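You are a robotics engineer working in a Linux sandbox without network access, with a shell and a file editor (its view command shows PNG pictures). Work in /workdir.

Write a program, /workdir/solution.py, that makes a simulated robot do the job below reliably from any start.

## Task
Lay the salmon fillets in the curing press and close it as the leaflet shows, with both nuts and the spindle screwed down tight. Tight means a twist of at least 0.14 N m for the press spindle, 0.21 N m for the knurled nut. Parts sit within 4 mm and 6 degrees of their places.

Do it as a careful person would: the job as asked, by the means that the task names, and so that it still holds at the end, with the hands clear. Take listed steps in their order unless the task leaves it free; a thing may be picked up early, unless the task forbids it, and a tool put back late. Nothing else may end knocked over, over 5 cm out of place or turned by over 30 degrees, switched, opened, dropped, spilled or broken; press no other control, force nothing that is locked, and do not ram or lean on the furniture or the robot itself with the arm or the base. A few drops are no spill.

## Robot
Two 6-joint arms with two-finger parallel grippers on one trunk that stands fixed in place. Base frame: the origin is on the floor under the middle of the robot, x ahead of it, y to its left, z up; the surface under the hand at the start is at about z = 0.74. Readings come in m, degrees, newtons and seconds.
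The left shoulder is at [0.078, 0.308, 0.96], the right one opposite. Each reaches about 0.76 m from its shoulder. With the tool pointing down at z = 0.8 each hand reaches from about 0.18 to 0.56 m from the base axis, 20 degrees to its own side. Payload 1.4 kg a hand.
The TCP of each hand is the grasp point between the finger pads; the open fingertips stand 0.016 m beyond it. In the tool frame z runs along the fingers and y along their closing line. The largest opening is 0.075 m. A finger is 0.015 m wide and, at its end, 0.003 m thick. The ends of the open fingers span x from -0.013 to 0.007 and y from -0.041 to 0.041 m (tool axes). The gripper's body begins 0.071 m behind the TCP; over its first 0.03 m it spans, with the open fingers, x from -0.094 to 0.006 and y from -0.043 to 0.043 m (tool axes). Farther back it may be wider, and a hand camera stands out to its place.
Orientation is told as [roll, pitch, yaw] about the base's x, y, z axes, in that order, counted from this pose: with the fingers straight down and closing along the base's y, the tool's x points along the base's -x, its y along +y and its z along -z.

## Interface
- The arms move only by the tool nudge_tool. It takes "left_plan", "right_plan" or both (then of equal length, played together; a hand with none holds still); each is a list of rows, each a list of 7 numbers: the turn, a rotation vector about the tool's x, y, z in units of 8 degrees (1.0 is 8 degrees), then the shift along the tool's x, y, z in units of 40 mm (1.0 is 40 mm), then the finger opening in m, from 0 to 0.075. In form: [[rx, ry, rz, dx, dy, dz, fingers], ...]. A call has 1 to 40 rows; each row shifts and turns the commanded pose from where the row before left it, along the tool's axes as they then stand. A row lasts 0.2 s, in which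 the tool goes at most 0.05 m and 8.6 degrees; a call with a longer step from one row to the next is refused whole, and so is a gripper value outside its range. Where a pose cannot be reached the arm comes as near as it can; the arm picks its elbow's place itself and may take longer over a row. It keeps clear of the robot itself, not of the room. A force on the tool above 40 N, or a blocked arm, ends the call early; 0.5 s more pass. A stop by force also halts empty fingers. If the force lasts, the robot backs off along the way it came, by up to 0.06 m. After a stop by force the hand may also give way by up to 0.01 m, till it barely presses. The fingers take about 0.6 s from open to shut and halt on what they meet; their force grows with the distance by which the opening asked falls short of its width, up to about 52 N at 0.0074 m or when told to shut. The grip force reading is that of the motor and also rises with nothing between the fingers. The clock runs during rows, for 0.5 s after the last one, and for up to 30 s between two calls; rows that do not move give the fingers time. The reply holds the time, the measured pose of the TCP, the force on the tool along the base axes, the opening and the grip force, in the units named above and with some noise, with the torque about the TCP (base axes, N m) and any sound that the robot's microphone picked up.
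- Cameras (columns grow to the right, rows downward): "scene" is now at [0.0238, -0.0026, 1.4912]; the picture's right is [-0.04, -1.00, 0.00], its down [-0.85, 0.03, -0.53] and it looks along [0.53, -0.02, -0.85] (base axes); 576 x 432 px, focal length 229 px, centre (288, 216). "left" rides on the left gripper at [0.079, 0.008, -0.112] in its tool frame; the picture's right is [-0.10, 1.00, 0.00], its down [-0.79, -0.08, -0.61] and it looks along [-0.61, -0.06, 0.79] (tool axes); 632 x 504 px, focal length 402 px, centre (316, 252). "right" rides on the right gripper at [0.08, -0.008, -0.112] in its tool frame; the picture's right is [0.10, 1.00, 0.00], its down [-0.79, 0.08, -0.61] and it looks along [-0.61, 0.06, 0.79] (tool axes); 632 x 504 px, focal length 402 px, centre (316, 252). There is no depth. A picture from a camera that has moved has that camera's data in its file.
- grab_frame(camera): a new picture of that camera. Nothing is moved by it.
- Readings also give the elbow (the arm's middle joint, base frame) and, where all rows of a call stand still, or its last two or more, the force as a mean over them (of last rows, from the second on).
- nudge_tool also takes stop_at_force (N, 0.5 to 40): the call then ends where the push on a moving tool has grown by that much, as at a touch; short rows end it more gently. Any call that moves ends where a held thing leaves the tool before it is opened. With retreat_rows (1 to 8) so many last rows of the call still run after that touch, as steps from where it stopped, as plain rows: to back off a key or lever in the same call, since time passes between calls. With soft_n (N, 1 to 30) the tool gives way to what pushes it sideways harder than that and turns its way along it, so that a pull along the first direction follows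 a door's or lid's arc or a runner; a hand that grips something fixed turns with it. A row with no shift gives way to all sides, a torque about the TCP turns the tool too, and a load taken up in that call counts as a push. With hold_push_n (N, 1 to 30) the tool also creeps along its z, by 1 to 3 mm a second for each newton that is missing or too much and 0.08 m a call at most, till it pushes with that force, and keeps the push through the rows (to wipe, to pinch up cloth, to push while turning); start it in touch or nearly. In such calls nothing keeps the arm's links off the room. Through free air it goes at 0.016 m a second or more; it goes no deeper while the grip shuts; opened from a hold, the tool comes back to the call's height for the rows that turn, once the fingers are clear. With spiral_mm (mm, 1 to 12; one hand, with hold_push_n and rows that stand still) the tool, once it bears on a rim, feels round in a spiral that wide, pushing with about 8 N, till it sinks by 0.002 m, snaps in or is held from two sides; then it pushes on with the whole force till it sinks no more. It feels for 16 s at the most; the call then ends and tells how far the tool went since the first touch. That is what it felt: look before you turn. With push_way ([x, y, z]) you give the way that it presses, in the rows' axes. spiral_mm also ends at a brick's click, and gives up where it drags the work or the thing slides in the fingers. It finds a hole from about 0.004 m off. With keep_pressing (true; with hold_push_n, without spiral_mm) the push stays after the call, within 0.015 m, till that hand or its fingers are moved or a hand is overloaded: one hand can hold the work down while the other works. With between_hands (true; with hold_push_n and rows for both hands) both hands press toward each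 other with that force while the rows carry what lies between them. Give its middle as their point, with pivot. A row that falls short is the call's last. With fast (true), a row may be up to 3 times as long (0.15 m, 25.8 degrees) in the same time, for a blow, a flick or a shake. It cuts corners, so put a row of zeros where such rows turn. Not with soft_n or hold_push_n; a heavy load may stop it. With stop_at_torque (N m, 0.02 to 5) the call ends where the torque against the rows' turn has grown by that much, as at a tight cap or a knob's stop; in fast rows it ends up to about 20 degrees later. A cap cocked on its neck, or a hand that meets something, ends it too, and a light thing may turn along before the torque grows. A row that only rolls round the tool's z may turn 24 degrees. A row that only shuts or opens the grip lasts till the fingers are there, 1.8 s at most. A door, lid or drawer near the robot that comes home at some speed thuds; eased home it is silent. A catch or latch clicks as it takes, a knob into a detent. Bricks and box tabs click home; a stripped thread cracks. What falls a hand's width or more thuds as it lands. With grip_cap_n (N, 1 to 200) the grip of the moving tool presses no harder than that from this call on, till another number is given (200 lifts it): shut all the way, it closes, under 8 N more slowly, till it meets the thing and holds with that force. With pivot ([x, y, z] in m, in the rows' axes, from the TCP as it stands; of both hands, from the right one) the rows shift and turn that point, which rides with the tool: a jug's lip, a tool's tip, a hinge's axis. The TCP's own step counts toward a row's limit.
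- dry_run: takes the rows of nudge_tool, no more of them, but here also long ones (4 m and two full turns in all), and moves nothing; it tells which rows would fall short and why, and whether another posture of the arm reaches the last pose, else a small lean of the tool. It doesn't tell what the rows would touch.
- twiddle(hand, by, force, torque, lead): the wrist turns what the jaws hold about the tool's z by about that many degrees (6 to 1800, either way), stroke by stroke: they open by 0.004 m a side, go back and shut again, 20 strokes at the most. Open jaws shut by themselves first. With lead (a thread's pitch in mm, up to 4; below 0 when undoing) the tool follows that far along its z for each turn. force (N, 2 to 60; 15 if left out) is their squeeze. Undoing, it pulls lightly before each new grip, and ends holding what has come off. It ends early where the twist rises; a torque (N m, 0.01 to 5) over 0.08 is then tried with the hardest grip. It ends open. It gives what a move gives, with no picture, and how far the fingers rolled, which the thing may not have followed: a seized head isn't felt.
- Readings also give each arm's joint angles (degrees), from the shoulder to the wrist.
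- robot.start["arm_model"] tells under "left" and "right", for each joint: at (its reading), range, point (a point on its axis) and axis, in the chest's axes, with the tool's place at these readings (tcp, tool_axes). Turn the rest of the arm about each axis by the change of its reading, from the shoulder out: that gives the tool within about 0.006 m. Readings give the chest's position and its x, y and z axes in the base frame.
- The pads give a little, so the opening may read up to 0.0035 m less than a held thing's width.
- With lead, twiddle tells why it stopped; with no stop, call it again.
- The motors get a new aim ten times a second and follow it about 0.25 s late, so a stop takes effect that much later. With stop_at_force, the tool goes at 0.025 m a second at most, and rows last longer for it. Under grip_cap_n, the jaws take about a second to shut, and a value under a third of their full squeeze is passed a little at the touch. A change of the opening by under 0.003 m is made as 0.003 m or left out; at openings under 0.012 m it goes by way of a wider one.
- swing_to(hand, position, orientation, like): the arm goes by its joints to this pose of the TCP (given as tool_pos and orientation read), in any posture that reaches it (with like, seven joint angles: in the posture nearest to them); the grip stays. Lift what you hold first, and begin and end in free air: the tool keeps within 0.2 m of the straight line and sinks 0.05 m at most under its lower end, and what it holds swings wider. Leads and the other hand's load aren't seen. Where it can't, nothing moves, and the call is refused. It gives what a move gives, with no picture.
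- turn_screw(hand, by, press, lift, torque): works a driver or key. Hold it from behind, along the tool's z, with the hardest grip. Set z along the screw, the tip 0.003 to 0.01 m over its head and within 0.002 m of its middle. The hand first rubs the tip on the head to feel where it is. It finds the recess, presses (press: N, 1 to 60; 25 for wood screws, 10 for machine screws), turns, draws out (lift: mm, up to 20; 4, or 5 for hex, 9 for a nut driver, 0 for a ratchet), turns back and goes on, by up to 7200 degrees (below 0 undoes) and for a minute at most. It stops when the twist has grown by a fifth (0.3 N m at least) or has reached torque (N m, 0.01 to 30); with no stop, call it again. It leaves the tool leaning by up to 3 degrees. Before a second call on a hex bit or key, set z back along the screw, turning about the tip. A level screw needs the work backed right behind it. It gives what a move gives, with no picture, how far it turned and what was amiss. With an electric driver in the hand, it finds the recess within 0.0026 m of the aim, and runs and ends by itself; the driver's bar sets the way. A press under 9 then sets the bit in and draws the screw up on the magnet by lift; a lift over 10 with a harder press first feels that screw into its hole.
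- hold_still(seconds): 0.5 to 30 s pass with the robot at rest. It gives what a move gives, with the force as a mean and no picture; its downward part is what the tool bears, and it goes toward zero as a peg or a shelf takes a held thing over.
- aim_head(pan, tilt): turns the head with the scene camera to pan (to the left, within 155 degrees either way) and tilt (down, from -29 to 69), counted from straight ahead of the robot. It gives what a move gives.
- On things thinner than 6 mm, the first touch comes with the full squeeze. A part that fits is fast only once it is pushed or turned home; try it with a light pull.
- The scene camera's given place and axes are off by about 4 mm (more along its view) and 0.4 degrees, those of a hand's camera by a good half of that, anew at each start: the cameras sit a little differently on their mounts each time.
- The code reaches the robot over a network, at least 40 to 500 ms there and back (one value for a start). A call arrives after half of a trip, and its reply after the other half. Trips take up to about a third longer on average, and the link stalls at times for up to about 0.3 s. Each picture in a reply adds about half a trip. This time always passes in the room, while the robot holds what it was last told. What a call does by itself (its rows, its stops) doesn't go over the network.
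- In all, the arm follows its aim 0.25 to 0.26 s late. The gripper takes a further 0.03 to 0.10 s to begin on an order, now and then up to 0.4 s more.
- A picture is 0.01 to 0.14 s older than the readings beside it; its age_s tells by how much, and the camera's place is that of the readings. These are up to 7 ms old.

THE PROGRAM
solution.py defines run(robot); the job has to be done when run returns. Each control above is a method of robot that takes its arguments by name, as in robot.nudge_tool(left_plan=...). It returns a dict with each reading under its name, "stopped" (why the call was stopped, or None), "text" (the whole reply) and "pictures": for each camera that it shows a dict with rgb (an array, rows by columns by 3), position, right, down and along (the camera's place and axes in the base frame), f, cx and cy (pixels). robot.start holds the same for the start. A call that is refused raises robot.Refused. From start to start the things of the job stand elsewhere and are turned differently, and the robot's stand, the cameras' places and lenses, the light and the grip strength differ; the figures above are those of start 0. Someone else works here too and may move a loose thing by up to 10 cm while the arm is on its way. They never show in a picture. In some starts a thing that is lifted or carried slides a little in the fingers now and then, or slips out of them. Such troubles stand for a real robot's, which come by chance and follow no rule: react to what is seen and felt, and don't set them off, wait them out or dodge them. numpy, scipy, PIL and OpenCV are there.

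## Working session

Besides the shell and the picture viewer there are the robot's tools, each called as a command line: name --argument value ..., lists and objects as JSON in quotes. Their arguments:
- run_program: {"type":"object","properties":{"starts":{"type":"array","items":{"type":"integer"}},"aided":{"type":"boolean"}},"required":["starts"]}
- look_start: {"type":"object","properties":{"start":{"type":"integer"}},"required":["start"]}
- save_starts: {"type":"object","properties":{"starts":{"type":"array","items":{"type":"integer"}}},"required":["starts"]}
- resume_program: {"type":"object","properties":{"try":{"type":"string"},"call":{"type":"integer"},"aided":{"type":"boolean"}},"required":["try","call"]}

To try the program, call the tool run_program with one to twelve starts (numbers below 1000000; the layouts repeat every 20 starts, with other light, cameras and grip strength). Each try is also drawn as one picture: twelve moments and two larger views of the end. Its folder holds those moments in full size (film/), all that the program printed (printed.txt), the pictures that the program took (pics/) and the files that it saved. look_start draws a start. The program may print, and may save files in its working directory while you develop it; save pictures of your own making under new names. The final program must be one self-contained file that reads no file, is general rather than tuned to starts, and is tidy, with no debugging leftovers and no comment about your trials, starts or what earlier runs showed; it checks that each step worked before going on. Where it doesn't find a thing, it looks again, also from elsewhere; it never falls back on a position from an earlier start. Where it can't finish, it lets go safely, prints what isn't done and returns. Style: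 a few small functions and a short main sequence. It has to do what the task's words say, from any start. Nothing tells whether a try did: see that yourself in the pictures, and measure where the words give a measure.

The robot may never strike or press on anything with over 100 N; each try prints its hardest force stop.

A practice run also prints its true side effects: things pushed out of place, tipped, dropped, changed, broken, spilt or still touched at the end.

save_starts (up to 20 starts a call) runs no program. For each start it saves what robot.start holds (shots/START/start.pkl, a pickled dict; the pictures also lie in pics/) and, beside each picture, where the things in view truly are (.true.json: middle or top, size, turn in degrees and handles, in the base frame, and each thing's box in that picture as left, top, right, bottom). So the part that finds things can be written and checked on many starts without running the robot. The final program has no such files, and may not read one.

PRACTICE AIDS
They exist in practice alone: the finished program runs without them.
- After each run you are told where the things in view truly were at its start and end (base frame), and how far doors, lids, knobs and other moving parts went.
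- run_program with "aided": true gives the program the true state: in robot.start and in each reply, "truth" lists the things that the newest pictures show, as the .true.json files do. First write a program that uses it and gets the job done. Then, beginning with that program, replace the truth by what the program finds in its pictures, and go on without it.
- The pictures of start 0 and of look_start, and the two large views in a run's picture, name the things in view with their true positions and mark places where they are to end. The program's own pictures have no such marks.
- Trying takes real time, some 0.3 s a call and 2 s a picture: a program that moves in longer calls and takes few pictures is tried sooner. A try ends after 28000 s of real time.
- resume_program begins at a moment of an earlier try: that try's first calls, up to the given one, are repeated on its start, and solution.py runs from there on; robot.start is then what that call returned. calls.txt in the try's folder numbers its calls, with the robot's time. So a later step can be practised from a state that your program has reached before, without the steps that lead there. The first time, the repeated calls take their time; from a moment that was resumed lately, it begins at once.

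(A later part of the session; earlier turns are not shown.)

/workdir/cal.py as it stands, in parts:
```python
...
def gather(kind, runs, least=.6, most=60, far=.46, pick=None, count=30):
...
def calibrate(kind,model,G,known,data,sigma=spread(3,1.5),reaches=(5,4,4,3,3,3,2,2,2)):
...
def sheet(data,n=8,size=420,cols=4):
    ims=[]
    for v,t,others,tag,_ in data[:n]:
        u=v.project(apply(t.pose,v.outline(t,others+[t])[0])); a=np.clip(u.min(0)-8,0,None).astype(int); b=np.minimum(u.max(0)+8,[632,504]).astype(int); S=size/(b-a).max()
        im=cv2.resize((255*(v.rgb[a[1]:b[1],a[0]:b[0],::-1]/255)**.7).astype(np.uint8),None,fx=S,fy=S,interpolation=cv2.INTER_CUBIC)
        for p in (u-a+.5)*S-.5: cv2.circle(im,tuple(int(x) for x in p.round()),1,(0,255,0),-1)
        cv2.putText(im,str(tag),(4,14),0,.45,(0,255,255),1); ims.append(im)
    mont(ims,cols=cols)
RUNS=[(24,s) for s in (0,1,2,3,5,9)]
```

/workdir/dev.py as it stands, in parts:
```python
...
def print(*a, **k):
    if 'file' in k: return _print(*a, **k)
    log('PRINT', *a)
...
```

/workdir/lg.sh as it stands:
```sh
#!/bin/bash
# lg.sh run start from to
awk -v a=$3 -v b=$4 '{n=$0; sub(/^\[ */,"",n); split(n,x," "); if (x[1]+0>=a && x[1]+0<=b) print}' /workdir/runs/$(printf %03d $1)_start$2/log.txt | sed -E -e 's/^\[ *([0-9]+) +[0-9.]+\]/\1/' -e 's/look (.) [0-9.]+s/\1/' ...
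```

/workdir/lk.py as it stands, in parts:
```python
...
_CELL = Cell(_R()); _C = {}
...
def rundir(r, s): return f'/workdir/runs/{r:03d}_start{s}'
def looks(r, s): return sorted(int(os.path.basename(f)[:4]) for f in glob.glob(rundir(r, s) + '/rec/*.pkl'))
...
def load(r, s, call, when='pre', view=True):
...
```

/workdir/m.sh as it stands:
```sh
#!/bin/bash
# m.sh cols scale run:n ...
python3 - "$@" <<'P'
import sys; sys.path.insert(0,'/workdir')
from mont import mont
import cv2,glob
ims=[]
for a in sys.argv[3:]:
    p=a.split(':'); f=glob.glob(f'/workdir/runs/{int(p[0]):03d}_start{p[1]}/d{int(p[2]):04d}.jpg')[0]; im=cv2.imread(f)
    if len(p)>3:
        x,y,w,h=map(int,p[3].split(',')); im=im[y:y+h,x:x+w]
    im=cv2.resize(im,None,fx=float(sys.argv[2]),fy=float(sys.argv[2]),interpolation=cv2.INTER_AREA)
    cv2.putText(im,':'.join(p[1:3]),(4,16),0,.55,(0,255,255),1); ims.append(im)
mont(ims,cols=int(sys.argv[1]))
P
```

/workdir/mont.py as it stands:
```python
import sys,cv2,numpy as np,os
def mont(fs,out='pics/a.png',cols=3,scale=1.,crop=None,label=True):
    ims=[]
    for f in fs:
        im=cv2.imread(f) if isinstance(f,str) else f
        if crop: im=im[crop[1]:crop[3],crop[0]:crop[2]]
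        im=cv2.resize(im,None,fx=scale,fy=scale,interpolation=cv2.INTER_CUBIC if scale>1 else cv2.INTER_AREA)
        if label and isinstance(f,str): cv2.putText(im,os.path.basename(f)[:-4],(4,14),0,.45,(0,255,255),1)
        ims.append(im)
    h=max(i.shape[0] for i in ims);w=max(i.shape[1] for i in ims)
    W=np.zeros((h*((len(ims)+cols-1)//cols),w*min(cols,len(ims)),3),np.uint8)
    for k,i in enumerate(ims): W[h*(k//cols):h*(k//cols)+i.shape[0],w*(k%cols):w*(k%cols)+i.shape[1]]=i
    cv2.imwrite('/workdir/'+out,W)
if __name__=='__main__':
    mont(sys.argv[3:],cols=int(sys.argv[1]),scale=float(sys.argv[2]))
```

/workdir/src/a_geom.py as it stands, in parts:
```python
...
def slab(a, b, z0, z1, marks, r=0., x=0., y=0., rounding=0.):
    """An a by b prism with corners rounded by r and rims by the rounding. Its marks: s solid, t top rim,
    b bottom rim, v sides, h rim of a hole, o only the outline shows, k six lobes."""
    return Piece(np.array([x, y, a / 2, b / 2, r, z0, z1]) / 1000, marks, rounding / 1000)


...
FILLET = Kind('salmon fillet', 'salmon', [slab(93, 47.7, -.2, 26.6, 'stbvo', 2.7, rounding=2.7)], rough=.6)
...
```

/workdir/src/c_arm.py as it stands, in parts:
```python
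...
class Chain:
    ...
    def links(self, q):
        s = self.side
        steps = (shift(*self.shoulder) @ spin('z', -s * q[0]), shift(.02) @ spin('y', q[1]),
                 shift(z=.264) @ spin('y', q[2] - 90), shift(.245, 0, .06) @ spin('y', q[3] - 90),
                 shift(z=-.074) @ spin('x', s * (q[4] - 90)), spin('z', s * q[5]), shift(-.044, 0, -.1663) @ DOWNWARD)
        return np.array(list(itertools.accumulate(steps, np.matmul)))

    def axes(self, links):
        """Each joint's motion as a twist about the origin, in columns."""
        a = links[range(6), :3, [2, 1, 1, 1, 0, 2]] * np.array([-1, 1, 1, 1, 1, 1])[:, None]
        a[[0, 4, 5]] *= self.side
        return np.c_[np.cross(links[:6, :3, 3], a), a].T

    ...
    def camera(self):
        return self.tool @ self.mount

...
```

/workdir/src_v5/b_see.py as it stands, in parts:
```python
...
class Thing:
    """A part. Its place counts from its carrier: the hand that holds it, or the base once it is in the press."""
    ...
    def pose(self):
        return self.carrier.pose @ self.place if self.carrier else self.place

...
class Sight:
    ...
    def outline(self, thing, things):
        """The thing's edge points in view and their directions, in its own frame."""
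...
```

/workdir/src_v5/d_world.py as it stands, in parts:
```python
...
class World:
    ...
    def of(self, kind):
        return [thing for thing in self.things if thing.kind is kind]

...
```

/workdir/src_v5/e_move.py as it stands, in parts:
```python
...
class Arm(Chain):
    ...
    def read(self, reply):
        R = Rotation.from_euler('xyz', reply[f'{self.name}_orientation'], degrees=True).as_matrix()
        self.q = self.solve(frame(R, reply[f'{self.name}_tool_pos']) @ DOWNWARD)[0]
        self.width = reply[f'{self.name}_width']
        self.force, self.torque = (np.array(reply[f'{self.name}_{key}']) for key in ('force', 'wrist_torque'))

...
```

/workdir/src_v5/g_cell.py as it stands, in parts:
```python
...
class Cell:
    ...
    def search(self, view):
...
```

```bash
cd /workdir && ./m.sh 4 1 24:2:291:420,200,440,400 24:2:298:420,200,440,400 24:2:304:420,200,440,400 24:2:312:420,200,440,400 24:2:640:420,200,440,400 24:2:644:420,200,440,400 24:2:652:420,200,440,400 24:2:658:420,200,440,400; grep -h "inhand" runs/024_start*/log.txt | grep -E "lemon|cucumb|collar|nut|cap" | awk '{for(i=1;i<=NF;i++) if ($i ~ /^w[0-9]/) print $(i+1), $i}' | sort | uniq -c | awk '$2!="" && $3!~/w7[45]/' | awk '{a[$2]=a[$2]" "$3"x"$1} END{for(k in a) print k, a[k]}'
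```

```text
dish  w2.6x1 w2.7x13
cap  w35.9x25 w36.0x6
nut  w26.6x2 w26.8x5 w27.0x22 w27.2x7 w28.1x1 w28.5x6 w28.7x4 w28.9x6
sachet  w21.8x1
beam  w37.8x1
plate  w26.7x1 w26.8x1 w27.0x2
cucumb  w39.2x6 w40.0x15 w40.1x10 w40.2x12 w40.3x16
lemon  w36.2x6 w38.5x5 w39.2x6 w39.3x5 w39.6x16 w39.7x5 w39.8x5 w40.0x7 w40.3x5
fillet  w46.5x2
collar  w24.8x14 w25.1x2 w25.2x7 w25.6x7 w25.9x5 w26.6x13 w26.7x13 w26.8x17 w27.0x7
```

View /workdir/pics/a.png

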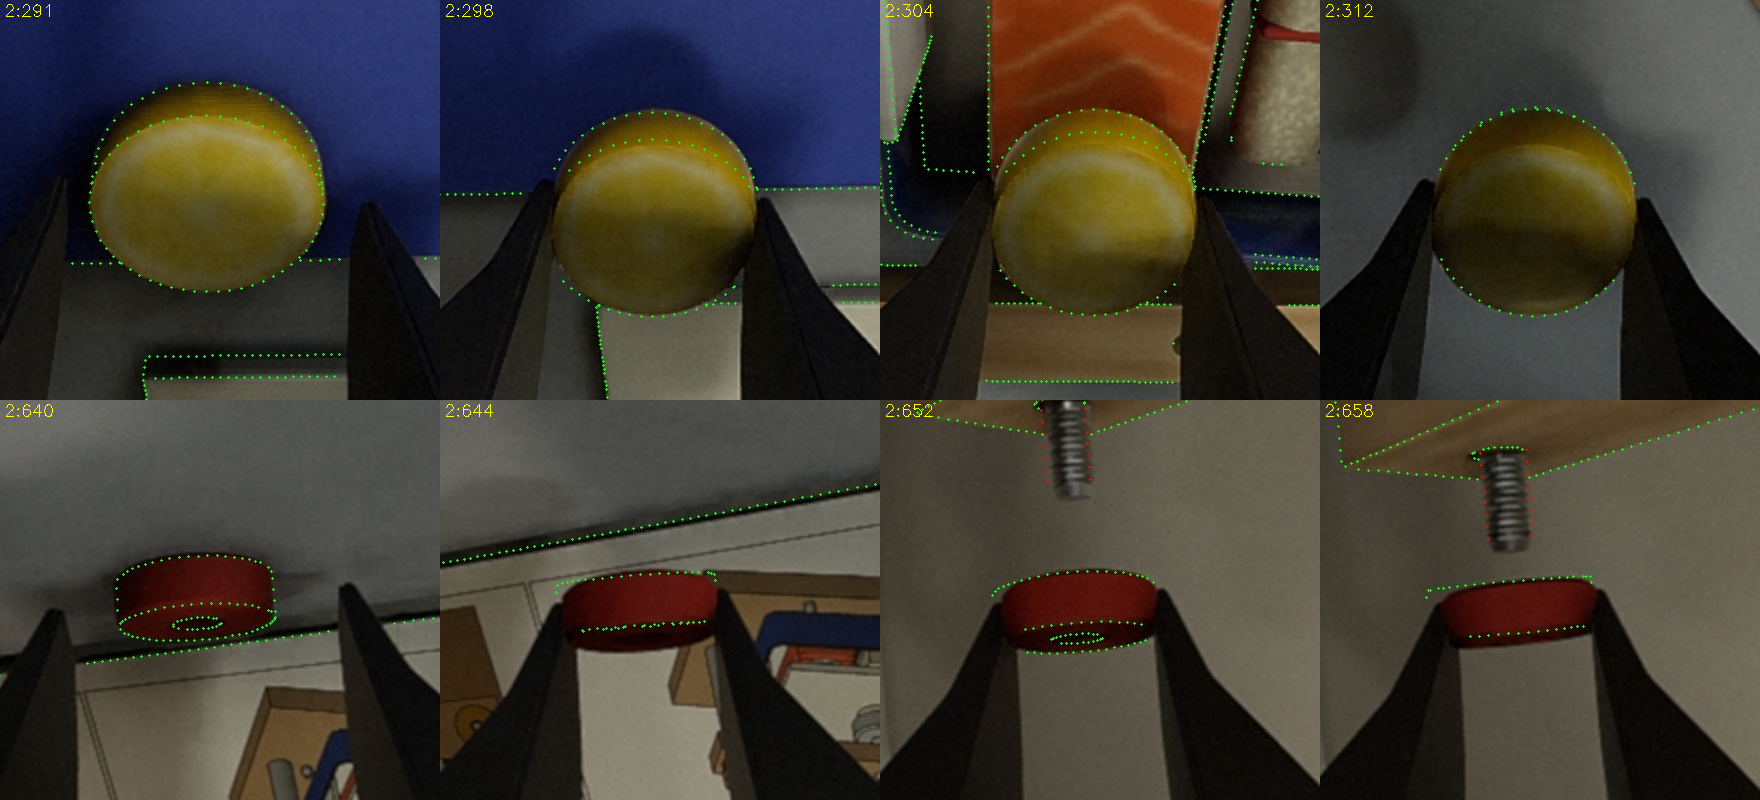

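```bash
cd /workdir && python3 - <<'E'
import re
for s in (0,1,2,3,5):
    L=open(f'runs/024_start{s}/calls_full.txt').read().split('\n'); out=[]
    C=list(zip(L[::2],L[1::2]))
    for i,(a,b) in enumerate(C):
        m=re.search(r"(left|right)_plan.*grip_cap_n': (\d+)",a)
        if m and int(m[2])<10:
            g=lambda b,k:float(re.search(m[1]+'_'+k+r': ([-\d.]+)',b)[1])
            t=lambda b:float(re.search(r'time: ([\d.]+)',b)[1])
            j=i-1
            while 'grab' in C[j][0]: j-=1
            out.append(f"{a.split()[0]}{m[1][0]} cap{m[2]} {g(C[j][1],'width')*1000:.0f}->{g(b,'width')*1000:.1f}/{g(C[i+1][1],'width')*1000:.1f} F{g(b,'grasp_force')}/{g(C[i+1][1],'grasp_force')} {t(b)-t(C[j][1]):.1f}s")
    print(s,*out,sep='\n  ')
E
sed -n '589,596p' runs/024_start2/calls_full.txt | cut -c1-700; cat runs/024_start2/printed.txt | tail -5; ls runs/024_start2 | grep -v "^d[0-9]" | head -30
```

```text
0
  116r cap5 70->46.8/45.9 F3.2/7.1 2.6s
  158l cap5 70->46.1/46.1 F6.6/6.7 2.6s
  192l cap5 54->46.5/46.5 F6.7/6.7 1.6s
  227l cap5 45->21.8/21.8 F7.0/6.1 3.2s
  280r cap4 62->40.0/40.0 F6.5/6.0 2.4s
  312r cap4 63->39.8/39.6 F4.6/2.9 3.0s
  350r cap4 56->38.7/38.5 F9.1/5.6 1.9s
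  386r cap4 54->40.3/40.3 F5.8/6.5 2.5s
1
  198r cap5 70->46.0/46.0 F5.4/5.7 2.8s
  239l cap5 53->45.7/45.7 F7.4/8.5 1.7s
  280r cap5 60->46.5/46.5 F6.8/6.9 2.0s
  323r cap5 36->21.7/21.7 F6.8/7.0 2.3s
  356l cap5 29->17.7/17.7 F6.2/6.1 2.5s
  400r cap5 27->18.0/18.0 F3.1/3.5 1.8s
  435l cap5 53->45.7/45.7 F7.9/8.1 1.4s
  486l cap5 59->50.3/21.7 F5.3/0.0 1.6s
  507l cap5 52->46.7/46.5 F3.3/4.1 1.6s
  549l cap5 54->46.0/46.0 F6.9/6.9 1.6s
  599l cap5 27->18.0/18.0 F5.1/6.0 1.8s
  645r cap4 54->40.0/40.0 F5.8/5.6 2.2s
  680l cap4 63->40.0/40.0 F4.4/4.4 2.6s
  713r cap4 54->39.8/39.8 F4.3/4.3 2.7s
  749r cap4 54->40.0/40.0 F4.7/5.1 2.0s
  791r cap4 54->40.3/40.3 F5.3/5.7 2.6s
2
  137r cap5 70->46.2/45.9 F6.1/6.0 3.0s
  175r cap5 69->46.2/46.2 F5.7/5.8 2.9s
  216r cap5 45->21.9/21.9 F4.1/4.2 2.9s
  248r cap4 54->40.2/40.2 F4.5/5.5 2.9s
  296r cap4 54->36.2/36.2 F15.6/6.7 3.3s
  331r cap4 54->39.7/39.7 F4.0/3.2 2.7s
  367r cap4 56->39.2/39.2 F5.7/6.4 3.3s
  410r cap4 54->40.2/40.2 F4.4/4.1 2.3s
3
  133r cap5 61->46.2/46.2 F5.9/5.9 2.8s
  192r cap5 60->45.9/45.9 F3.2/3.4 1.9s
  233r cap5 45->21.8/21.8 F8.7/8.2 2.8s
  274r cap4 63->40.3/40.3 F5.0/5.1 2.5s
  321r cap4 54->39.6/39.6 F6.2/5.4 2.2s
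  360r cap4 62->39.6/39.6 F3.7/4.5 3.3s
  399r cap4 54->38.9/39.2 F3.7/6.7 3.0s
5
  187r cap5 61->46.7/46.7 F4.6/4.0 1.9s
  223r cap5 62->46.5/46.4 F5.0/4.1 2.4s
  242r cap5 69->45.8/45.8 F8.3/8.4 2.7s
  275l cap5 44->21.7/21.7 F8.8/8.7 3.1s
  310r cap4 54->40.1/40.1 F4.4/4.3 2.3s
  350l cap4 56->40.3/40.3 F3.4/3.0 2.3s
  384r cap4 56->39.3/39.3 F5.7/6.2 2.4s
  422r cap4 63->40.1/40.1 F6.2/5.9 2.4s
295 nudge_tool {'right_plan': 4} 
    time: 595.7 | left_tool_pos: [0.2091, 0.4795, 1.0283] | left_orientation: [-1.2, -4.9, 46.1] | left_force: [0.1, -0.1, -2.8] | left_mean force: [0.32, -0.11, -2.37] | left_wrist_torque: [0.05, -0.04, -0.05] | left_width: 0.0751 | left_grasp_force: 0.0 | left_joint angles: [-50.6, -2.3, 0.0, 95.1, 82.4, 88.4, -4.5] | left_elbow: [0.0658, 0.3071, 1.224] | right_tool_pos: [0.4016, -0.3015, 0.7637] | right_orientation: [-1.6, -7.1, -9.6] | right_force: [-2.0, 0.1, 1.6] | right_mean force: [-2.32, 0.05, 1.49] | right_wrist_torque: [0.0, -0.02, 0.08] | right_width: 0.054 | right_grasp_force: 0.0 | right_joint angles: [-0.1, 34.6, 0.0, 111.4, 27.3, 92.8, 9.4] | right_elbow: [0.2299, -0.3001, 1.
296 nudge_tool {'right_plan': 2, 'grip_cap_n': 4} 
    time: 599.0 | left_tool_pos: [0.2091, 0.4795, 1.0283] | left_orientation: [-1.2, -4.9, 46.1] | left_force: [1.3, 0.3, -2.9] | left_mean force: [0.2, -0.08, -2.29] | left_wrist_torque: [-0.02, -0.08, -0.04] | left_width: 0.0751 | left_grasp_force: 0.1 | left_joint angles: [-50.6, -2.3, 0.0, 95.1, 82.4, 88.4, -4.5] | left_elbow: [0.0658, 0.3071, 1.224] | right_tool_pos: [0.4015, -0.3016, 0.7637] | right_orientation: [-1.6, -7.1, -9.6] | right_force: [-2.8, -0.4, 2.5] | right_mean force: [-2.53, 0.07, 1.63] | right_wrist_torque: [0.01, -0.02, 0.03] | right_width: 0.0362 | right_grasp_force: 15.6 | right_joint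 angles: [-0.1, 34.6, 0.0, 111.4, 27.3, 92.8, 9.4] | right_elbow: [0.2299, -0.3001,
297 nudge_tool {'right_plan': 7} 
    time: 601.4 | left_tool_pos: [0.2091, 0.4795, 1.0283] | left_orientation: [-1.2, -4.9, 46.1] | left_force: [0.5, -0.4, -2.2] | left_mean force: [0.0, 0.09, -2.12] | left_wrist_torque: [-0.03, -0.08, -0.02] | left_width: 0.0751 | left_grasp_force: 0.1 | left_joint angles: [-50.6, -2.3, 0.0, 95.1, 82.4, 88.4, -4.5] | left_elbow: [0.0658, 0.3071, 1.224] | right_tool_pos: [0.3989, -0.3016, 0.7997] | right_orientation: [-1.6, -6.9, -9.5] | right_force: [0.6, -0.3, -3.2] | right_mean force: [0.16, 0.27, -2.59] | right_wrist_torque: [0.0, -0.04, 0.0] | right_width: 0.0362 | right_grasp_force: 6.7 | right_joint angles: [-0.1, 29.4, 0.0, 109.9, 34.2, 92.7, 9.4] | right_elbow: [0.2091, -0.3002, 1.
298 grab_frame {'camera': 'right'} 
    taken
solution.py", line 1788, in install
    raise Trouble(f'the {task.kind.name} is not in its place')
<run_path>.Trouble: the collar is not in its place

calls.txt
calls_full.txt
film
film.png
lag.txt
log.txt
pics
printed.txt
rec
snap_1059.2.pkl
snap_1274.1.pkl
snap_184.2.pkl
snap_258.8.pkl
snap_338.9.pkl
snap_420.2.pkl
snap_490.2.pkl
snap_571.2.pkl
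snap_734.4.pkl
snap_78.4.pkl
snap_809.5.pkl
snap_890.0.pkl
snap_973.3.pkl
solution.py
```

```bash
cd /workdir && ./lg.sh 24 1 196 405 | grep -v " view "
```

```text
196 r w70.0 fillet 0.87 err[4 -0 -1] tilt 1/0
197 trim [2 -0.8 0.2]2.3 -> [0.7 0.1 0.2]0.8 1 calls
200 r w46.0 fillet 0.81 err[5 0 -2] tilt 0/0 inhand [4.6 0 32.5]
204 r w46.0 fillet 0.77 err[6 1 -2] tilt 0/0 inhand [4.4 -0 32.7] off [-1.1 -0.1 30 ] turn -0.3 lean 0.3
206 r w46.0 fillet 0.70 err[6 1 -2] tilt 0/0 inhand [4.3 -0 32.9] off [-1.3 -0.2 29.9] turn -0.4 lean 0.5
207 l w75.0 fillet 0.92 err[-0 1 1] tilt 0/0 inhand [8.9 -0.2 27.7] off [5.2 -0 32.2] turn -0.2 lean 0.1
208 trim [5.2 0 -2.2]5.4 -> [-0.3 0.7 0.4]1.3 1 calls
209 r w46.0 fillet 0.79 err[7 0 -5] tilt 4/0 inhand [3.9 0.2 36.4] off [-8.3 0.2 23.9] turn -0.2 lean 4.0
210 l w75.0 fillet 0.91 err[-1 0 0] tilt 1/0 inhand [9.2 0.1 27.8] off [0.4 0.3 28.8] turn 0.2 lean 0.6
212 r w46.0 fillet 0.70 err[-1 1 -1] tilt 1/0 inhand [10 -0 28.2] off [0.7 1.7 4.9] turn -0.3 lean 1.3
213 l w75.0 fillet 0.91 err[-1 1 -0] tilt 1/0 inhand [9.7 -0.1 28 ] off [0.5 1.8 5.2] turn -0.4 lean 1.2
214 trim [0.5 1.8 0.8]2.3 -> [-0.5 -0.2 0.1]0.8 1 calls
216 r w46.0 fillet 0.80 err[0 1 -3] tilt 2/1 inhand [9.2 0.7 31.7] off [-4.8 0.5 0.6] turn -1.0 lean 2.2
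217 l w75.0 fillet 0.93 err[-1 1 -1] tilt 1/1 inhand [9.1 -0 29.2] off [-3.5 1.1 3 ] turn -1.3 lean 1.1
220 trim [-3.5 1.1 -1 ]4.3 -> [0.8 1.3 0.8]2.3 3 calls
223 l w75.0 fillet 0.94 err[-1 2 1] tilt 0/0 off [0.9 2.1 0.4] turn -0.5 lean 0.1
227 r w75.0 fillet 0.90 err[2 1 -0] tilt 1/0 off [-1.7 3.4 -0.5] turn -0.2 lean 1.2
227 NOT SEATED fillet [-1.7 3.4 -0.5] turn -0.2 lean 1.2
227 TAKE fillet [456.7 -14.3 775.6] left cost 4.9 tilt 50 swing 0 open 52 at [-8 0 16]
232 l w53.0 fillet 0.87 err[2 1 -1] tilt 1/0 off [-1.9 3.6 -0.8] turn -0.2 lean 0.6
234 trim [-4.4 1.6 -4.5]5.3 -> [-1.9 -0.7 -1.3]2.4 2 calls
236 l w53.0 fillet 0.92 err[2 -1 -0] tilt 1/0 off [-1.5 3.4 -0.4] turn -0.2 lean 0.5
238 trim [-1.7 -2.3 0.6]3.2 -> [-0.4 -1 0.7]1.4 2 calls
241 l w45.7 fillet 0.86 err[2 1 -2] tilt 4/1 inhand [12 0.3 26.4] off [3 -0.1 28.5] turn -0.7 lean 4.5
245 l w45.7 fillet 0.90 err[2 0 -2] tilt 1/3 inhand [12 0.4 26.7] off [2.3 -0.9 27.9] turn -0.4 lean 0.5
247 l w45.7 fillet 0.90 err[2 0 -2] tilt 1/3 inhand [12 0.4 26.8] off [2.1 -0.9 27.9] turn -0.4 lean 0.5
248 r w75.0 fillet 0.80 err[2 0 -2] tilt 1/3 inhand [12.2 0.2 26.8] off [2.2 -0.7 27.7] turn -0.6 lean 0.5
249 trim [2.2 -0.7 2.3]2.9 -> [1.9 -0.8 1.3]2.3 1 calls
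251 l w45.7 fillet 0.98 err[2 0 -3] tilt 1/3 inhand [12.1 0.2 26.9] off [2.7 -1.7 3.1] turn -0.6 lean 0.7
252 r w75.0 fillet 0.34 err[2 0 -3] tilt 1/3 inhand [12.1 0.2 26.9] off [2.6 -1.7 3.1] turn -0.6 lean 0.7 | low: fillet0.3
253 trim [2.6 -1.7 2.9]3.7 -> [0.3 -1.2 -0.4]1.6 1 calls
254 l w45.7 fillet 0.95 err[3 1 -1] tilt 0/4 inhand [12.1 0.2 27 ] off [0.4 -0.6 6.3] turn -0.7 lean 0.4 | low: rack0.4
255 r w75.0 fillet 0.82 err[3 1 -1] tilt 0/4 inhand [11.8 0.1 27.3] off [0 -0.6 6.4] turn -0.7 lean 0.4
257 l w45.7 fillet 0.99 err[2 1 -2] tilt 0/3 inhand [11.8 0.1 27.3] off [0.9 0.4 4.5] turn -0.4 lean 0.3
258 r w75.0 fillet 0.47 err[2 1 -2] tilt 0/3 inhand [11.8 0.1 27.3] off [0.9 0.4 4.6] turn -0.4 lean 0.3 | low: fillet0.5
259 trim [0.9 0.4 -2.6]1.7 -> [0.3 0.3 0.2]0.7 1 calls
262 r w75.0 fillet 0.94 err[1 1 0] tilt 0/0 off [0.6 0.6 -0.2] turn -0.2 lean 0.1
266 l w74.7 fillet 0.97 err[1 0 0] tilt 0/0 off [1.2 1.2 0 ] turn 0.0 lean 0.2
266 SEATED fillet [1.2 1.2 0 ] turn 0.0 lean 0.2
267 SNAP 2 salmon fillet
271 r w75.0 fillet 0.80 err[0 -1 -0] tilt 8/7
271 TAKE fillet [432.7 -349.1 744.6] right cost 9.0 tilt 50 swing 0 open 61 at [16 -0 14]
273 r w60.2 fillet 0.79 err[0 -1 0] tilt 7/7
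275 trim [5.3 -0.1 2 ]5.7 -> [1.5 -0 0.5]1.8 2 calls
277 r w60.2 fillet 0.90 err[0 -1 0] tilt 7/7
279 trim [0.3 -2.4 1.3]2.6 -> [0.8 -0.9 0.7]1.3 2 calls
282 r w46.5 fillet 0.88 err[-0 -0 -1] tilt 9/7 inhand [-0.5 -0 29.9]
286 r w46.5 fillet 0.93 err[1 0 -1] tilt 0/2 inhand [-0.6 -0.1 30.1] off [2.4 0.2 28.3] turn 0.5 lean 0.3
290 r w46.5 fillet 0.89 err[1 0 -1] tilt 0/2 inhand [-0.6 -0.2 30.1] off [2.2 0.3 28.3] turn 0.5 lean 0.2
291 l w74.7 fillet 0.85 err[-0 -1 -0] tilt 1/2 inhand [-0.9 -1.1 28.5] off [3.3 1.2 29.5] turn -0.8 lean 0.9
292 trim [3.2 1.2 0.5]3.8 -> [0.5 1.5 0.6]2.3 1 calls
294 r w46.5 fillet 0.97 err[1 -0 -1] tilt 1/1 inhand [-0.3 -1.3 29.2] off [-0.5 1.6 2.1] turn -0.0 lean 1.4
295 l w74.7 fillet 0.83 err[1 -0 -1] tilt 1/1 inhand [-0.6 -1.5 29.6] off [-1 1.9 2.1] turn -0.2 lean 1.1
296 trim [-1 1.9 3.9]3.3 -> [0.2 1.3 0.1]1.5 1 calls
297 r w46.5 fillet 1.00 err[-0 -2 0] tilt 1/1 inhand [-0.5 -1.6 29.6] off [1.6 4.4 5.1] turn 0.4 lean 1.2
298 l w74.7 fillet 0.90 err[1 1 0] tilt 1/1 inhand [-0.5 -1.7 29.7] off [0.1 1.7 5 ] turn -0.6 lean 1.1
299 trim [0 1.7 1 ]2.4 -> [-0.5 -0.7 -0.3]1.4 1 calls
301 r w46.5 fillet 1.00 err[2 -0 -1] tilt 1/1 inhand [-0.4 -1.7 29.6] off [-1.6 1.7 3 ] turn 0.1 lean 0.8
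302 l w74.7 fillet 0.68 err[2 -0 -1] tilt 1/1 inhand [-0.5 -1.8 29.7] off [-1.6 1.8 3 ] turn 0.0 lean 0.7
303 trim [-1.6 1.7 -1 ]2.5 -> [-0.3 -1 -0.8]1.4 1 calls
306 l w74.7 fillet 0.94 err[2 -1 0] tilt 0/0 off [-0.5 -1.9 -0.2] turn 0.2 lean 0.1
313 r w74.5 fillet 0.88 err[1 0 0] tilt 0/0 off [0.5 -2.6 0.1] turn 0.5 lean 0.1
313 SEATED fillet [0.5 -2.6 0.1] turn 0.5 lean 0.1
314 SNAP 2 salmon fillet
316 r w74.5 sachet 0.92 err[-0 0 0] tilt 0/0
316 TAKE sachet [319.5 63.4 740.3] right cost 1.4 tilt 20 swing 0 open 35 at [0 0 9.5]
318 r w35.5 sachet 0.91 err[-0 0 0] tilt 0/0
319 trim [-2.2 -1 -1.9]2.6 -> [0.9 -1.7 -0.3]1.9 1 calls
321 r w35.5 sachet 0.85 err[-0 0 0] tilt 0/0
322 trim [-1.3 -1.4 -2.3]2.2 -> [-1.1 -0.9 -0.1]1.5 1 calls
325 r w21.7 sachet 0.92 err[-0 1 0] tilt 0/0 inhand [3.1 -0 19.4]
329 r w21.7 sachet 1.00 err[1 -0 -0] tilt 0/0 inhand [3.2 -0.1 19 ] off [1 1.1 38.4] turn -0.3 lean 0.3
331 r w21.7 sachet 0.93 err[1 -0 -0] tilt 0/0 inhand [3.4 -0.1 18.7] off [1.1 1.2 38.7] turn -0.3 lean 0.3
332 l w74.7 sachet 0.97 err[1 -0 -0] tilt 1/0 inhand [3.4 -0.1 18.8] off [1.1 1.2 38.6] turn -0.4 lean 0.6 | low: fillet0.4
334 r w21.7 sachet 0.93 err[1 0 -0] tilt 0/0 inhand [3.4 -0.1 18.7] off [0.9 -0.3 28.6] turn -0.2 lean 0.3
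335 l w74.7 sachet 0.91 err[1 0 0] tilt 0/0 inhand [3.2 -0.1 19.3] off [0.4 -0.2 28.1] turn -0.1 lean 0.3
337 r w21.7 sachet 0.85 err[1 -0 -1] tilt 0/0 inhand [3.1 -0 19.2] off [0.8 0.1 1 ] turn -0.0 lean 0.3
338 l w74.7 sachet -1.00 err[1 -0 -1] tilt 0/0 inhand [3.1 -0 19.2] off [0.8 0.1 1 ] turn -0.0 lean 0.4 | low: dish0.5
342 l w74.7 sachet 1.00 err[0 2 1] tilt 0/0 off [1.5 2 0.7] turn -0.0 lean 0.0 | low: rack0.5
345 r w75.0 sachet 0.94 err[-0 1 1] tilt 0/0 off [2.2 2.8 0.4] turn 0.0 lean 0.1
345 NOT SEATED sachet [2.2 2.8 0.4] turn 0.0 lean 0.1
345 TAKE sachet [453.1 32.7 776.5] left cost 2.8 tilt 10 swing 0 open 29 at [12 0 11]
349 l w28.8 sachet 0.90 err[-0 1 1] tilt 0/0 off [2.3 2.8 0.4] turn 0.2 lean 0.1
351 trim [-6.1 0.9 -1.7]6.5 -> [0.8 -1.1 -0.1]1.7 2 calls
353 l w28.8 sachet 0.66 err[1 7 -1] tilt 0/90 off [2.3 2.4 0.4] turn 0.2 lean 0.1
355 trim [5.3 1.2 3.2]5.7 -> [0.2 0.8 -0.1]1.0 2 calls
358 l w17.7 sachet 0.92 err[1 1 -1] tilt 2/90 inhand [15.9 0.5 22 ] off [1.9 3.1 36.7] turn 0.1 lean 1.7
360 l w17.7 sachet 0.85 err[1 0 -2] tilt 3/90 inhand [15.2 0.3 22.9] off [-1.4 1.7 40.5] turn 0.1 lean 2.6
362 l w17.7 sachet 0.82 err[1 0 -3] tilt 4/90 inhand [14.8 0.1 23.5] off [-1.7 1.8 39.9] turn 0.3 lean 3.7
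363 r w75.0 sachet 0.98 err[-16 -1 -26] tilt 2/90 inhand [36.4 -0.6 43.2] off [16.2 2.7 16.9] turn 1.3 lean 2.0
365 trim [16.2 2.7 20.1]19.5 -> [1.7 -1 0.5]3.2 2 calls
366 l w17.7 sachet 0.74 err[-12 -0 -20] tilt 1/88 inhand [32.5 0.7 35.8] off [-0 -2.9 43.2] turn -1.8 lean 1.3
367 r w75.0 sachet 0.75 err[-8 -1 -24] tilt 7/88 inhand [29.6 1.4 40.8] off [-3.8 -3.6 38.9] turn -1.6 lean 7.1
368 trim [-3.9 -3.6 -1.9]6.0 -> [1.1 -1.9 1.9]3.5 1 calls
369 l w17.7 sachet 0.57 err[-8 -1 -24] tilt 7/89 inhand [28.9 1.1 41.1] off [-1 -2.9 35.3] turn -1.7 lean 7.2
370 r w75.0 sachet 0.78 err[-8 -1 -23] tilt 7/89 inhand [29.1 1 40.8] off [-0.5 -3 35.6] turn -1.9 lean 6.6
372 trim [-0.6 -3 1.4]4.3 -> [-0.4 -1.3 -0.1]2.6 2 calls
374 l w17.7 sachet 0.70 err[-7 -5 -21] tilt 0/82 inhand [28 -0.1 39.1] off [-0.2 3.3 30.2] turn 2.2 lean 0.4
375 r w75.0 sachet 0.83 err[-6 -5 -21] tilt 2/82 inhand [27.7 0.2 39.7] off [-0.5 3.1 29.6] turn 2.3 lean 1.7
376 trim [-0.6 3.1 -1.6]4.6 -> [-0.5 1.1 -0.8]1.3 1 calls
377 l w17.7 sachet 0.69 err[-7 -6 -21] tilt 0/80 inhand [27.6 0.2 39.6] off [-0.1 1.6 28.8] turn 0.2 lean 0.3
378 r w75.0 sachet 0.78 err[-7 -6 -21] tilt 2/80 inhand [27.4 0.4 39.8] off [-0.3 1.4 28.6] turn 0.3 lean 1.7
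379 trim [-0.3 1.4 -0.6]1.7 -> [0.1 0.6 0.3]0.9 1 calls
381 l w17.7 sachet 0.82 err[-7 -6 -22] tilt 0/79 inhand [27.5 0.4 39.8] off [-2 1.3 6.2] turn -0.1 lean 0.4
382 r w75.0 sachet 0.96 err[-7 -6 -21] tilt 0/79 inhand [27.7 0.5 39.4] off [-1.7 1.2 6.5] turn -0.1 lean 0.4
383 trim [-1.7 1.2 -4.5]3.1 -> [0.2 -0.2 -2.2]1.2 1 calls
386 r w75.0 sachet 0.81 err[-7 1 0] tilt 0/90 off [0 -4.4 2.1] turn 0.5 lean 0.2
389 l w74.7 sachet 0.76 err[-7 2 1] tilt 1/90 off [-0.2 -5.1 2.5] turn 0.2 lean 0.6
389 NOT SEATED sachet [-0.2 -5.1 2.5] turn 0.2 lean 0.6
389 TAKE sachet [455 39.2 778.6] right cost 3.7 tilt 20 swing 0 open 26 at [12 0 9.5]
393 r w27.2 sachet 0.88 err[-5 2 -3] tilt 12/90 off [-2.1 -6.4 -0.6] turn -0.1 lean 11.9
396 trim [1.4 1.3 -0.4]3.9 -> [-2.2 -1.1 -1.9]2.9 3 calls
398 r w27.2 sachet 0.78 err[-5 1 -3] tilt 12/90 off [-2.1 -6.3 -0.9] turn -0.3 lean 11.8
399 trim [-0.3 1.5 -2.2]2.0 -> [0.3 0.5 -2.4]1.7 1 calls
402 r w18.0 sachet 0.83 err[-7 -0 -2] tilt 11/100 inhand [17.4 -0.6 15.2] off [-1.1 -3.3 32.6] turn 1.0 lean 11.4 | low: rack0.5
404 r w18.0 sachet 0.69 err[-6 -0 -2] tilt 1/89 inhand [17.5 -0.8 14.3] off [-0.7 -0.8 38.5] turn 0.7 lean 0.9 | low: beam0.1
```

```bash
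cd /workdir && cat > t35.py <<'E'
from lk import *
arm={a.name[0]:a for a in _CELL.arms} if '_CELL' in globals() else None
import lk; arm={a.name[0]:a for a in lk._CELL.arms}
rows=[]
for s in (0,1,2,3,5):
    last={}
    for l in open(rundir(24,s)+'/lag.txt'):
        p=l.split(); a=p[1]; x=np.array(p[2:],float); q=x[12:18]; lag=x[3:9]
        if a in last and x[1]==3 and x[0]==0:
            A=arm[a]; d=(A.links(q+lag)[6]-A.links(last[a])[6])[:3,3]*1000
            L=A.links(q); ax=np.radians(A.axes(L).T); J=(ax[:,:3]+np.cross(ax[:,3:],L[6][:3,3]))*1000
            rows.append((norm(d),d[2],x[2],*(norm(J,axis=1)*lag),norm(x[9:11]),x[11],*lag))
        last[a]=q
R=np.array(rows)
for name,k in (('tiny',R[:,0]<10),('down 15-50',(R[:,0]>15)&(R[:,0]<50)&(R[:,1]<-12)),('up 15-50',(R[:,0]>15)&(R[:,0]<50)&(R[:,1]>12)),('far',R[:,0]>80)):
    print(name,k.sum(),'per joint mm rms',np.sqrt((R[k,3:9]**2).mean(0)).round(1),'mean',R[k,3:9].mean(0).round(1),'lateral',np.percentile(R[k,9],[50,80,95,100]).round(1),'z',np.percentile(R[k,10],[5,50,95]).round(1))
E
python3 t35.py
```

```text
tiny 765 per joint mm rms [0.7 2.2 3.7 1.4 0.4 0.1] mean [ 0.1 -0.2  0.4 -0.2 -0.   0. ] lateral [1.3 2.2 3.4 7.4] z [-3.1 -0.   2.9]
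down 15-50 259 per joint mm rms [0.9 2.5 4.  2.  0.6 0.1] mean [ 0.1 -0.1 -0.1 -0.1  0.1  0. ] lateral [1.5 2.5 3.9 8. ] z [-2.2  0.2  3.3]
up 15-50 234 per joint mm rms [0.8 2.5 3.6 2.1 0.3 0.1] mean [ 0.1 -0.2 -0.5 -0.1  0.   0. ] lateral [ 1.3  2.4  3.9 11.7] z [-2.2  0.3  4. ]
far 481 per joint mm rms [1.4 2.9 4.6 1.9 0.9 0.2] mean [-0.1 -0.1  0.1 -0.   0.   0. ] lateral [1.7 3.  4.5 7.8] z [-2.9  0.1  2.9]
```

```bash
cd /workdir && cat > t36.py <<'E'
from cal import *
data=gather(FILLET,RUNS,.6,90,pick=lambda R,i:R['post']['things'][i][1]!='base')
G=calibrate(FILLET,lambda l,w,z0,z1,r,e:[slab(l,w,z0,z1,'stbvo',r,rounding=e)],dict(l=93,w=47.7,z0=-.2,z1=26.6,r=3.5,e=2.7),{},data)
cell=None
sel=[]
for s,c in ((1,200),(1,206),(1,209),(1,207),(2,143),(5,182),(3,174),(0,179)):
    if c in looks(24,s):
        cell,arm,v,R=load(24,s,c,'post'); t=max((x for x in cell.world.of(FILLET)),key=lambda x:len(v.outline(x,cell.world.things)[0]))
        o=type('O',(),{})(); o.camera=arm.camera.copy(); v.owner=o
        sel.append((v,Thing(FILLET,t.pose.copy()),[Thing(x.kind,x.pose.copy()) for x in cell.world.things if x is not t],(s,c),None))
sheet(sel,8,400)
E
time python3 t36.py
```

```text
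salmon fillet 90 {'l': 94.0, 'w': 48.3, 'z0': -0.5, 'z1': 26.7, 'r': 5.6, 'e': 3.9} share 0.881
   0: n8147 med0.25 c0.94;
real	0m12.338s
user	0m11.409s
sys	0m0.873s
```

View /workdir/pics/a.png

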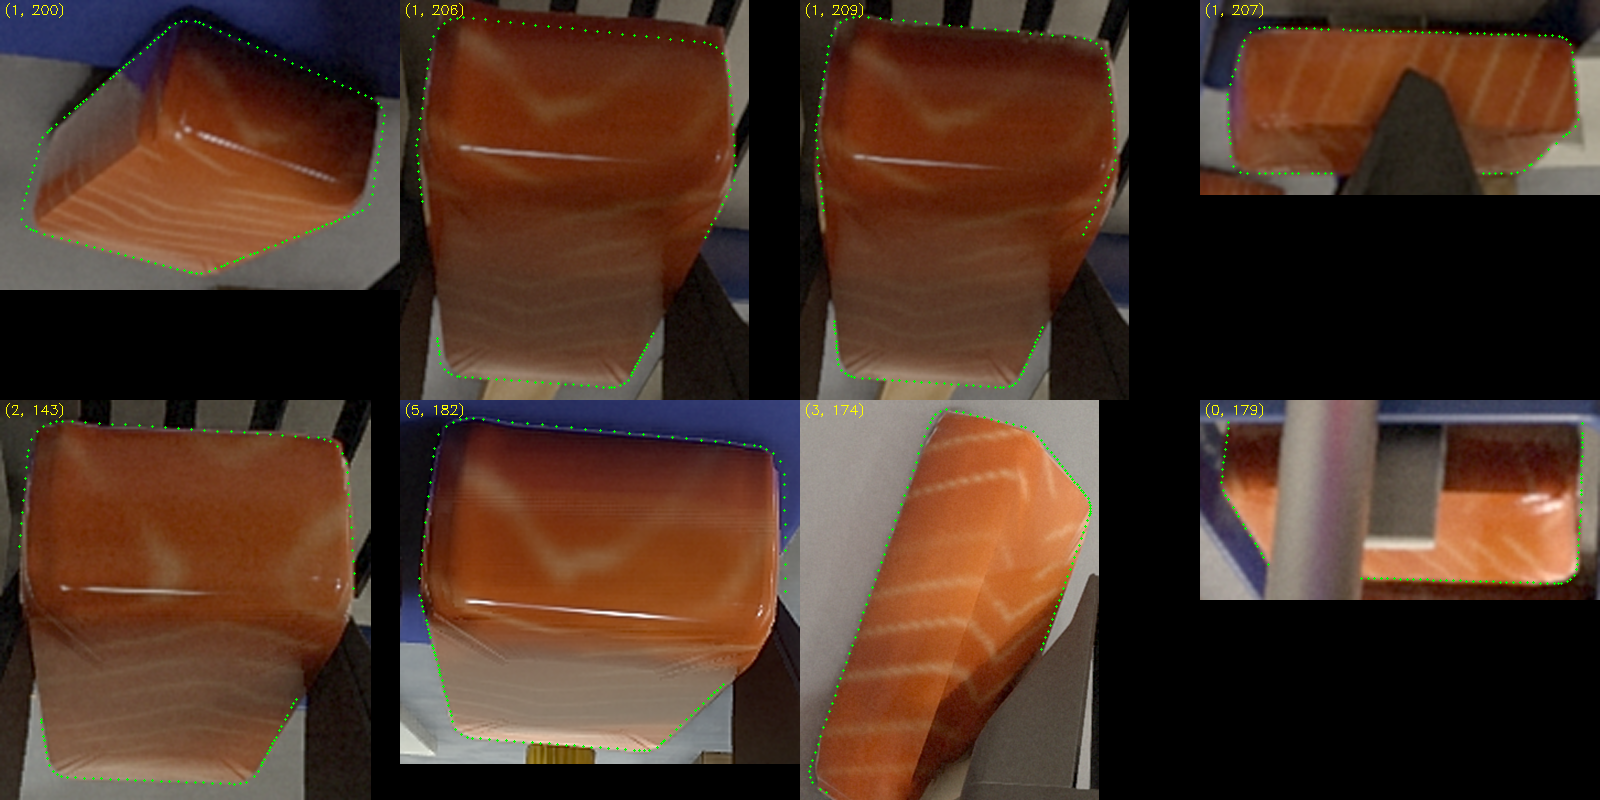

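```bash
cd /workdir && ls && wc -l src/* && cat build.sh
```

```text
base.py
build.sh
cal.py
calib.pkl
dev.py
dims.py
e1.py
e2.py
e3.py
ed.py
errs.py
finger.pkl
kin.py
lg.sh
lib.py
lk.py
m.sh
main0.py
mock.py
mont.py
mount.pkl
o1.txt
o2.txt
pics
rec.py
rp.py
runs
shots
solution.py
src
src_v1
src_v2
src_v3
src_v4
src_v5
start0
surv.pkl
t1.py
t10.py
t11.py
t12.py
t13.py
t14.py
t15.py
t16.py
t17.py
t18.py
t19.py
t2.py
t20.py
t21.py
t22.py
t23.py
t24.py
t26.py
t27.py
t28.py
t29.py
t3.py
t30.py
t31.py
t32.py
t33.py
t34.py
t35.py
t36.py
t4.py
t5.py
t6.py
t7.py
t8.py
t9.py
tr.py
vis.py
x1.py
x10.py
x11.py
x2.py
x3.py
x4.py
x5.py
x6.py
x7.py
x8.py
x9.py
  237 src/a_geom.py
  248 src/b_see.py
  131 src/c_arm.py
  201 src/d_world.py
  144 src/e_move.py
  334 src/f_plan.py
  141 src/g_cell.py
  191 src/h_skill.py
  105 src/i_screw.py
   70 src/m_main.py
 1802 total
#!/bin/bash
# build.sh [experiment.py]: dev build; with "final" the plain program
cd /workdir
if [ "$1" = final ]; then cat src/*.py > solution.py; else (echo "import os; os.environ['OMP_NUM_THREADS']=os.environ['OPENBLAS_NUM_THREADS']='1'"; cat src/*.py dev.py $1) > solution.py; fi
python3 -c "import ast;ast.parse(open('solution.py').read())" && wc -l solution.py
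```

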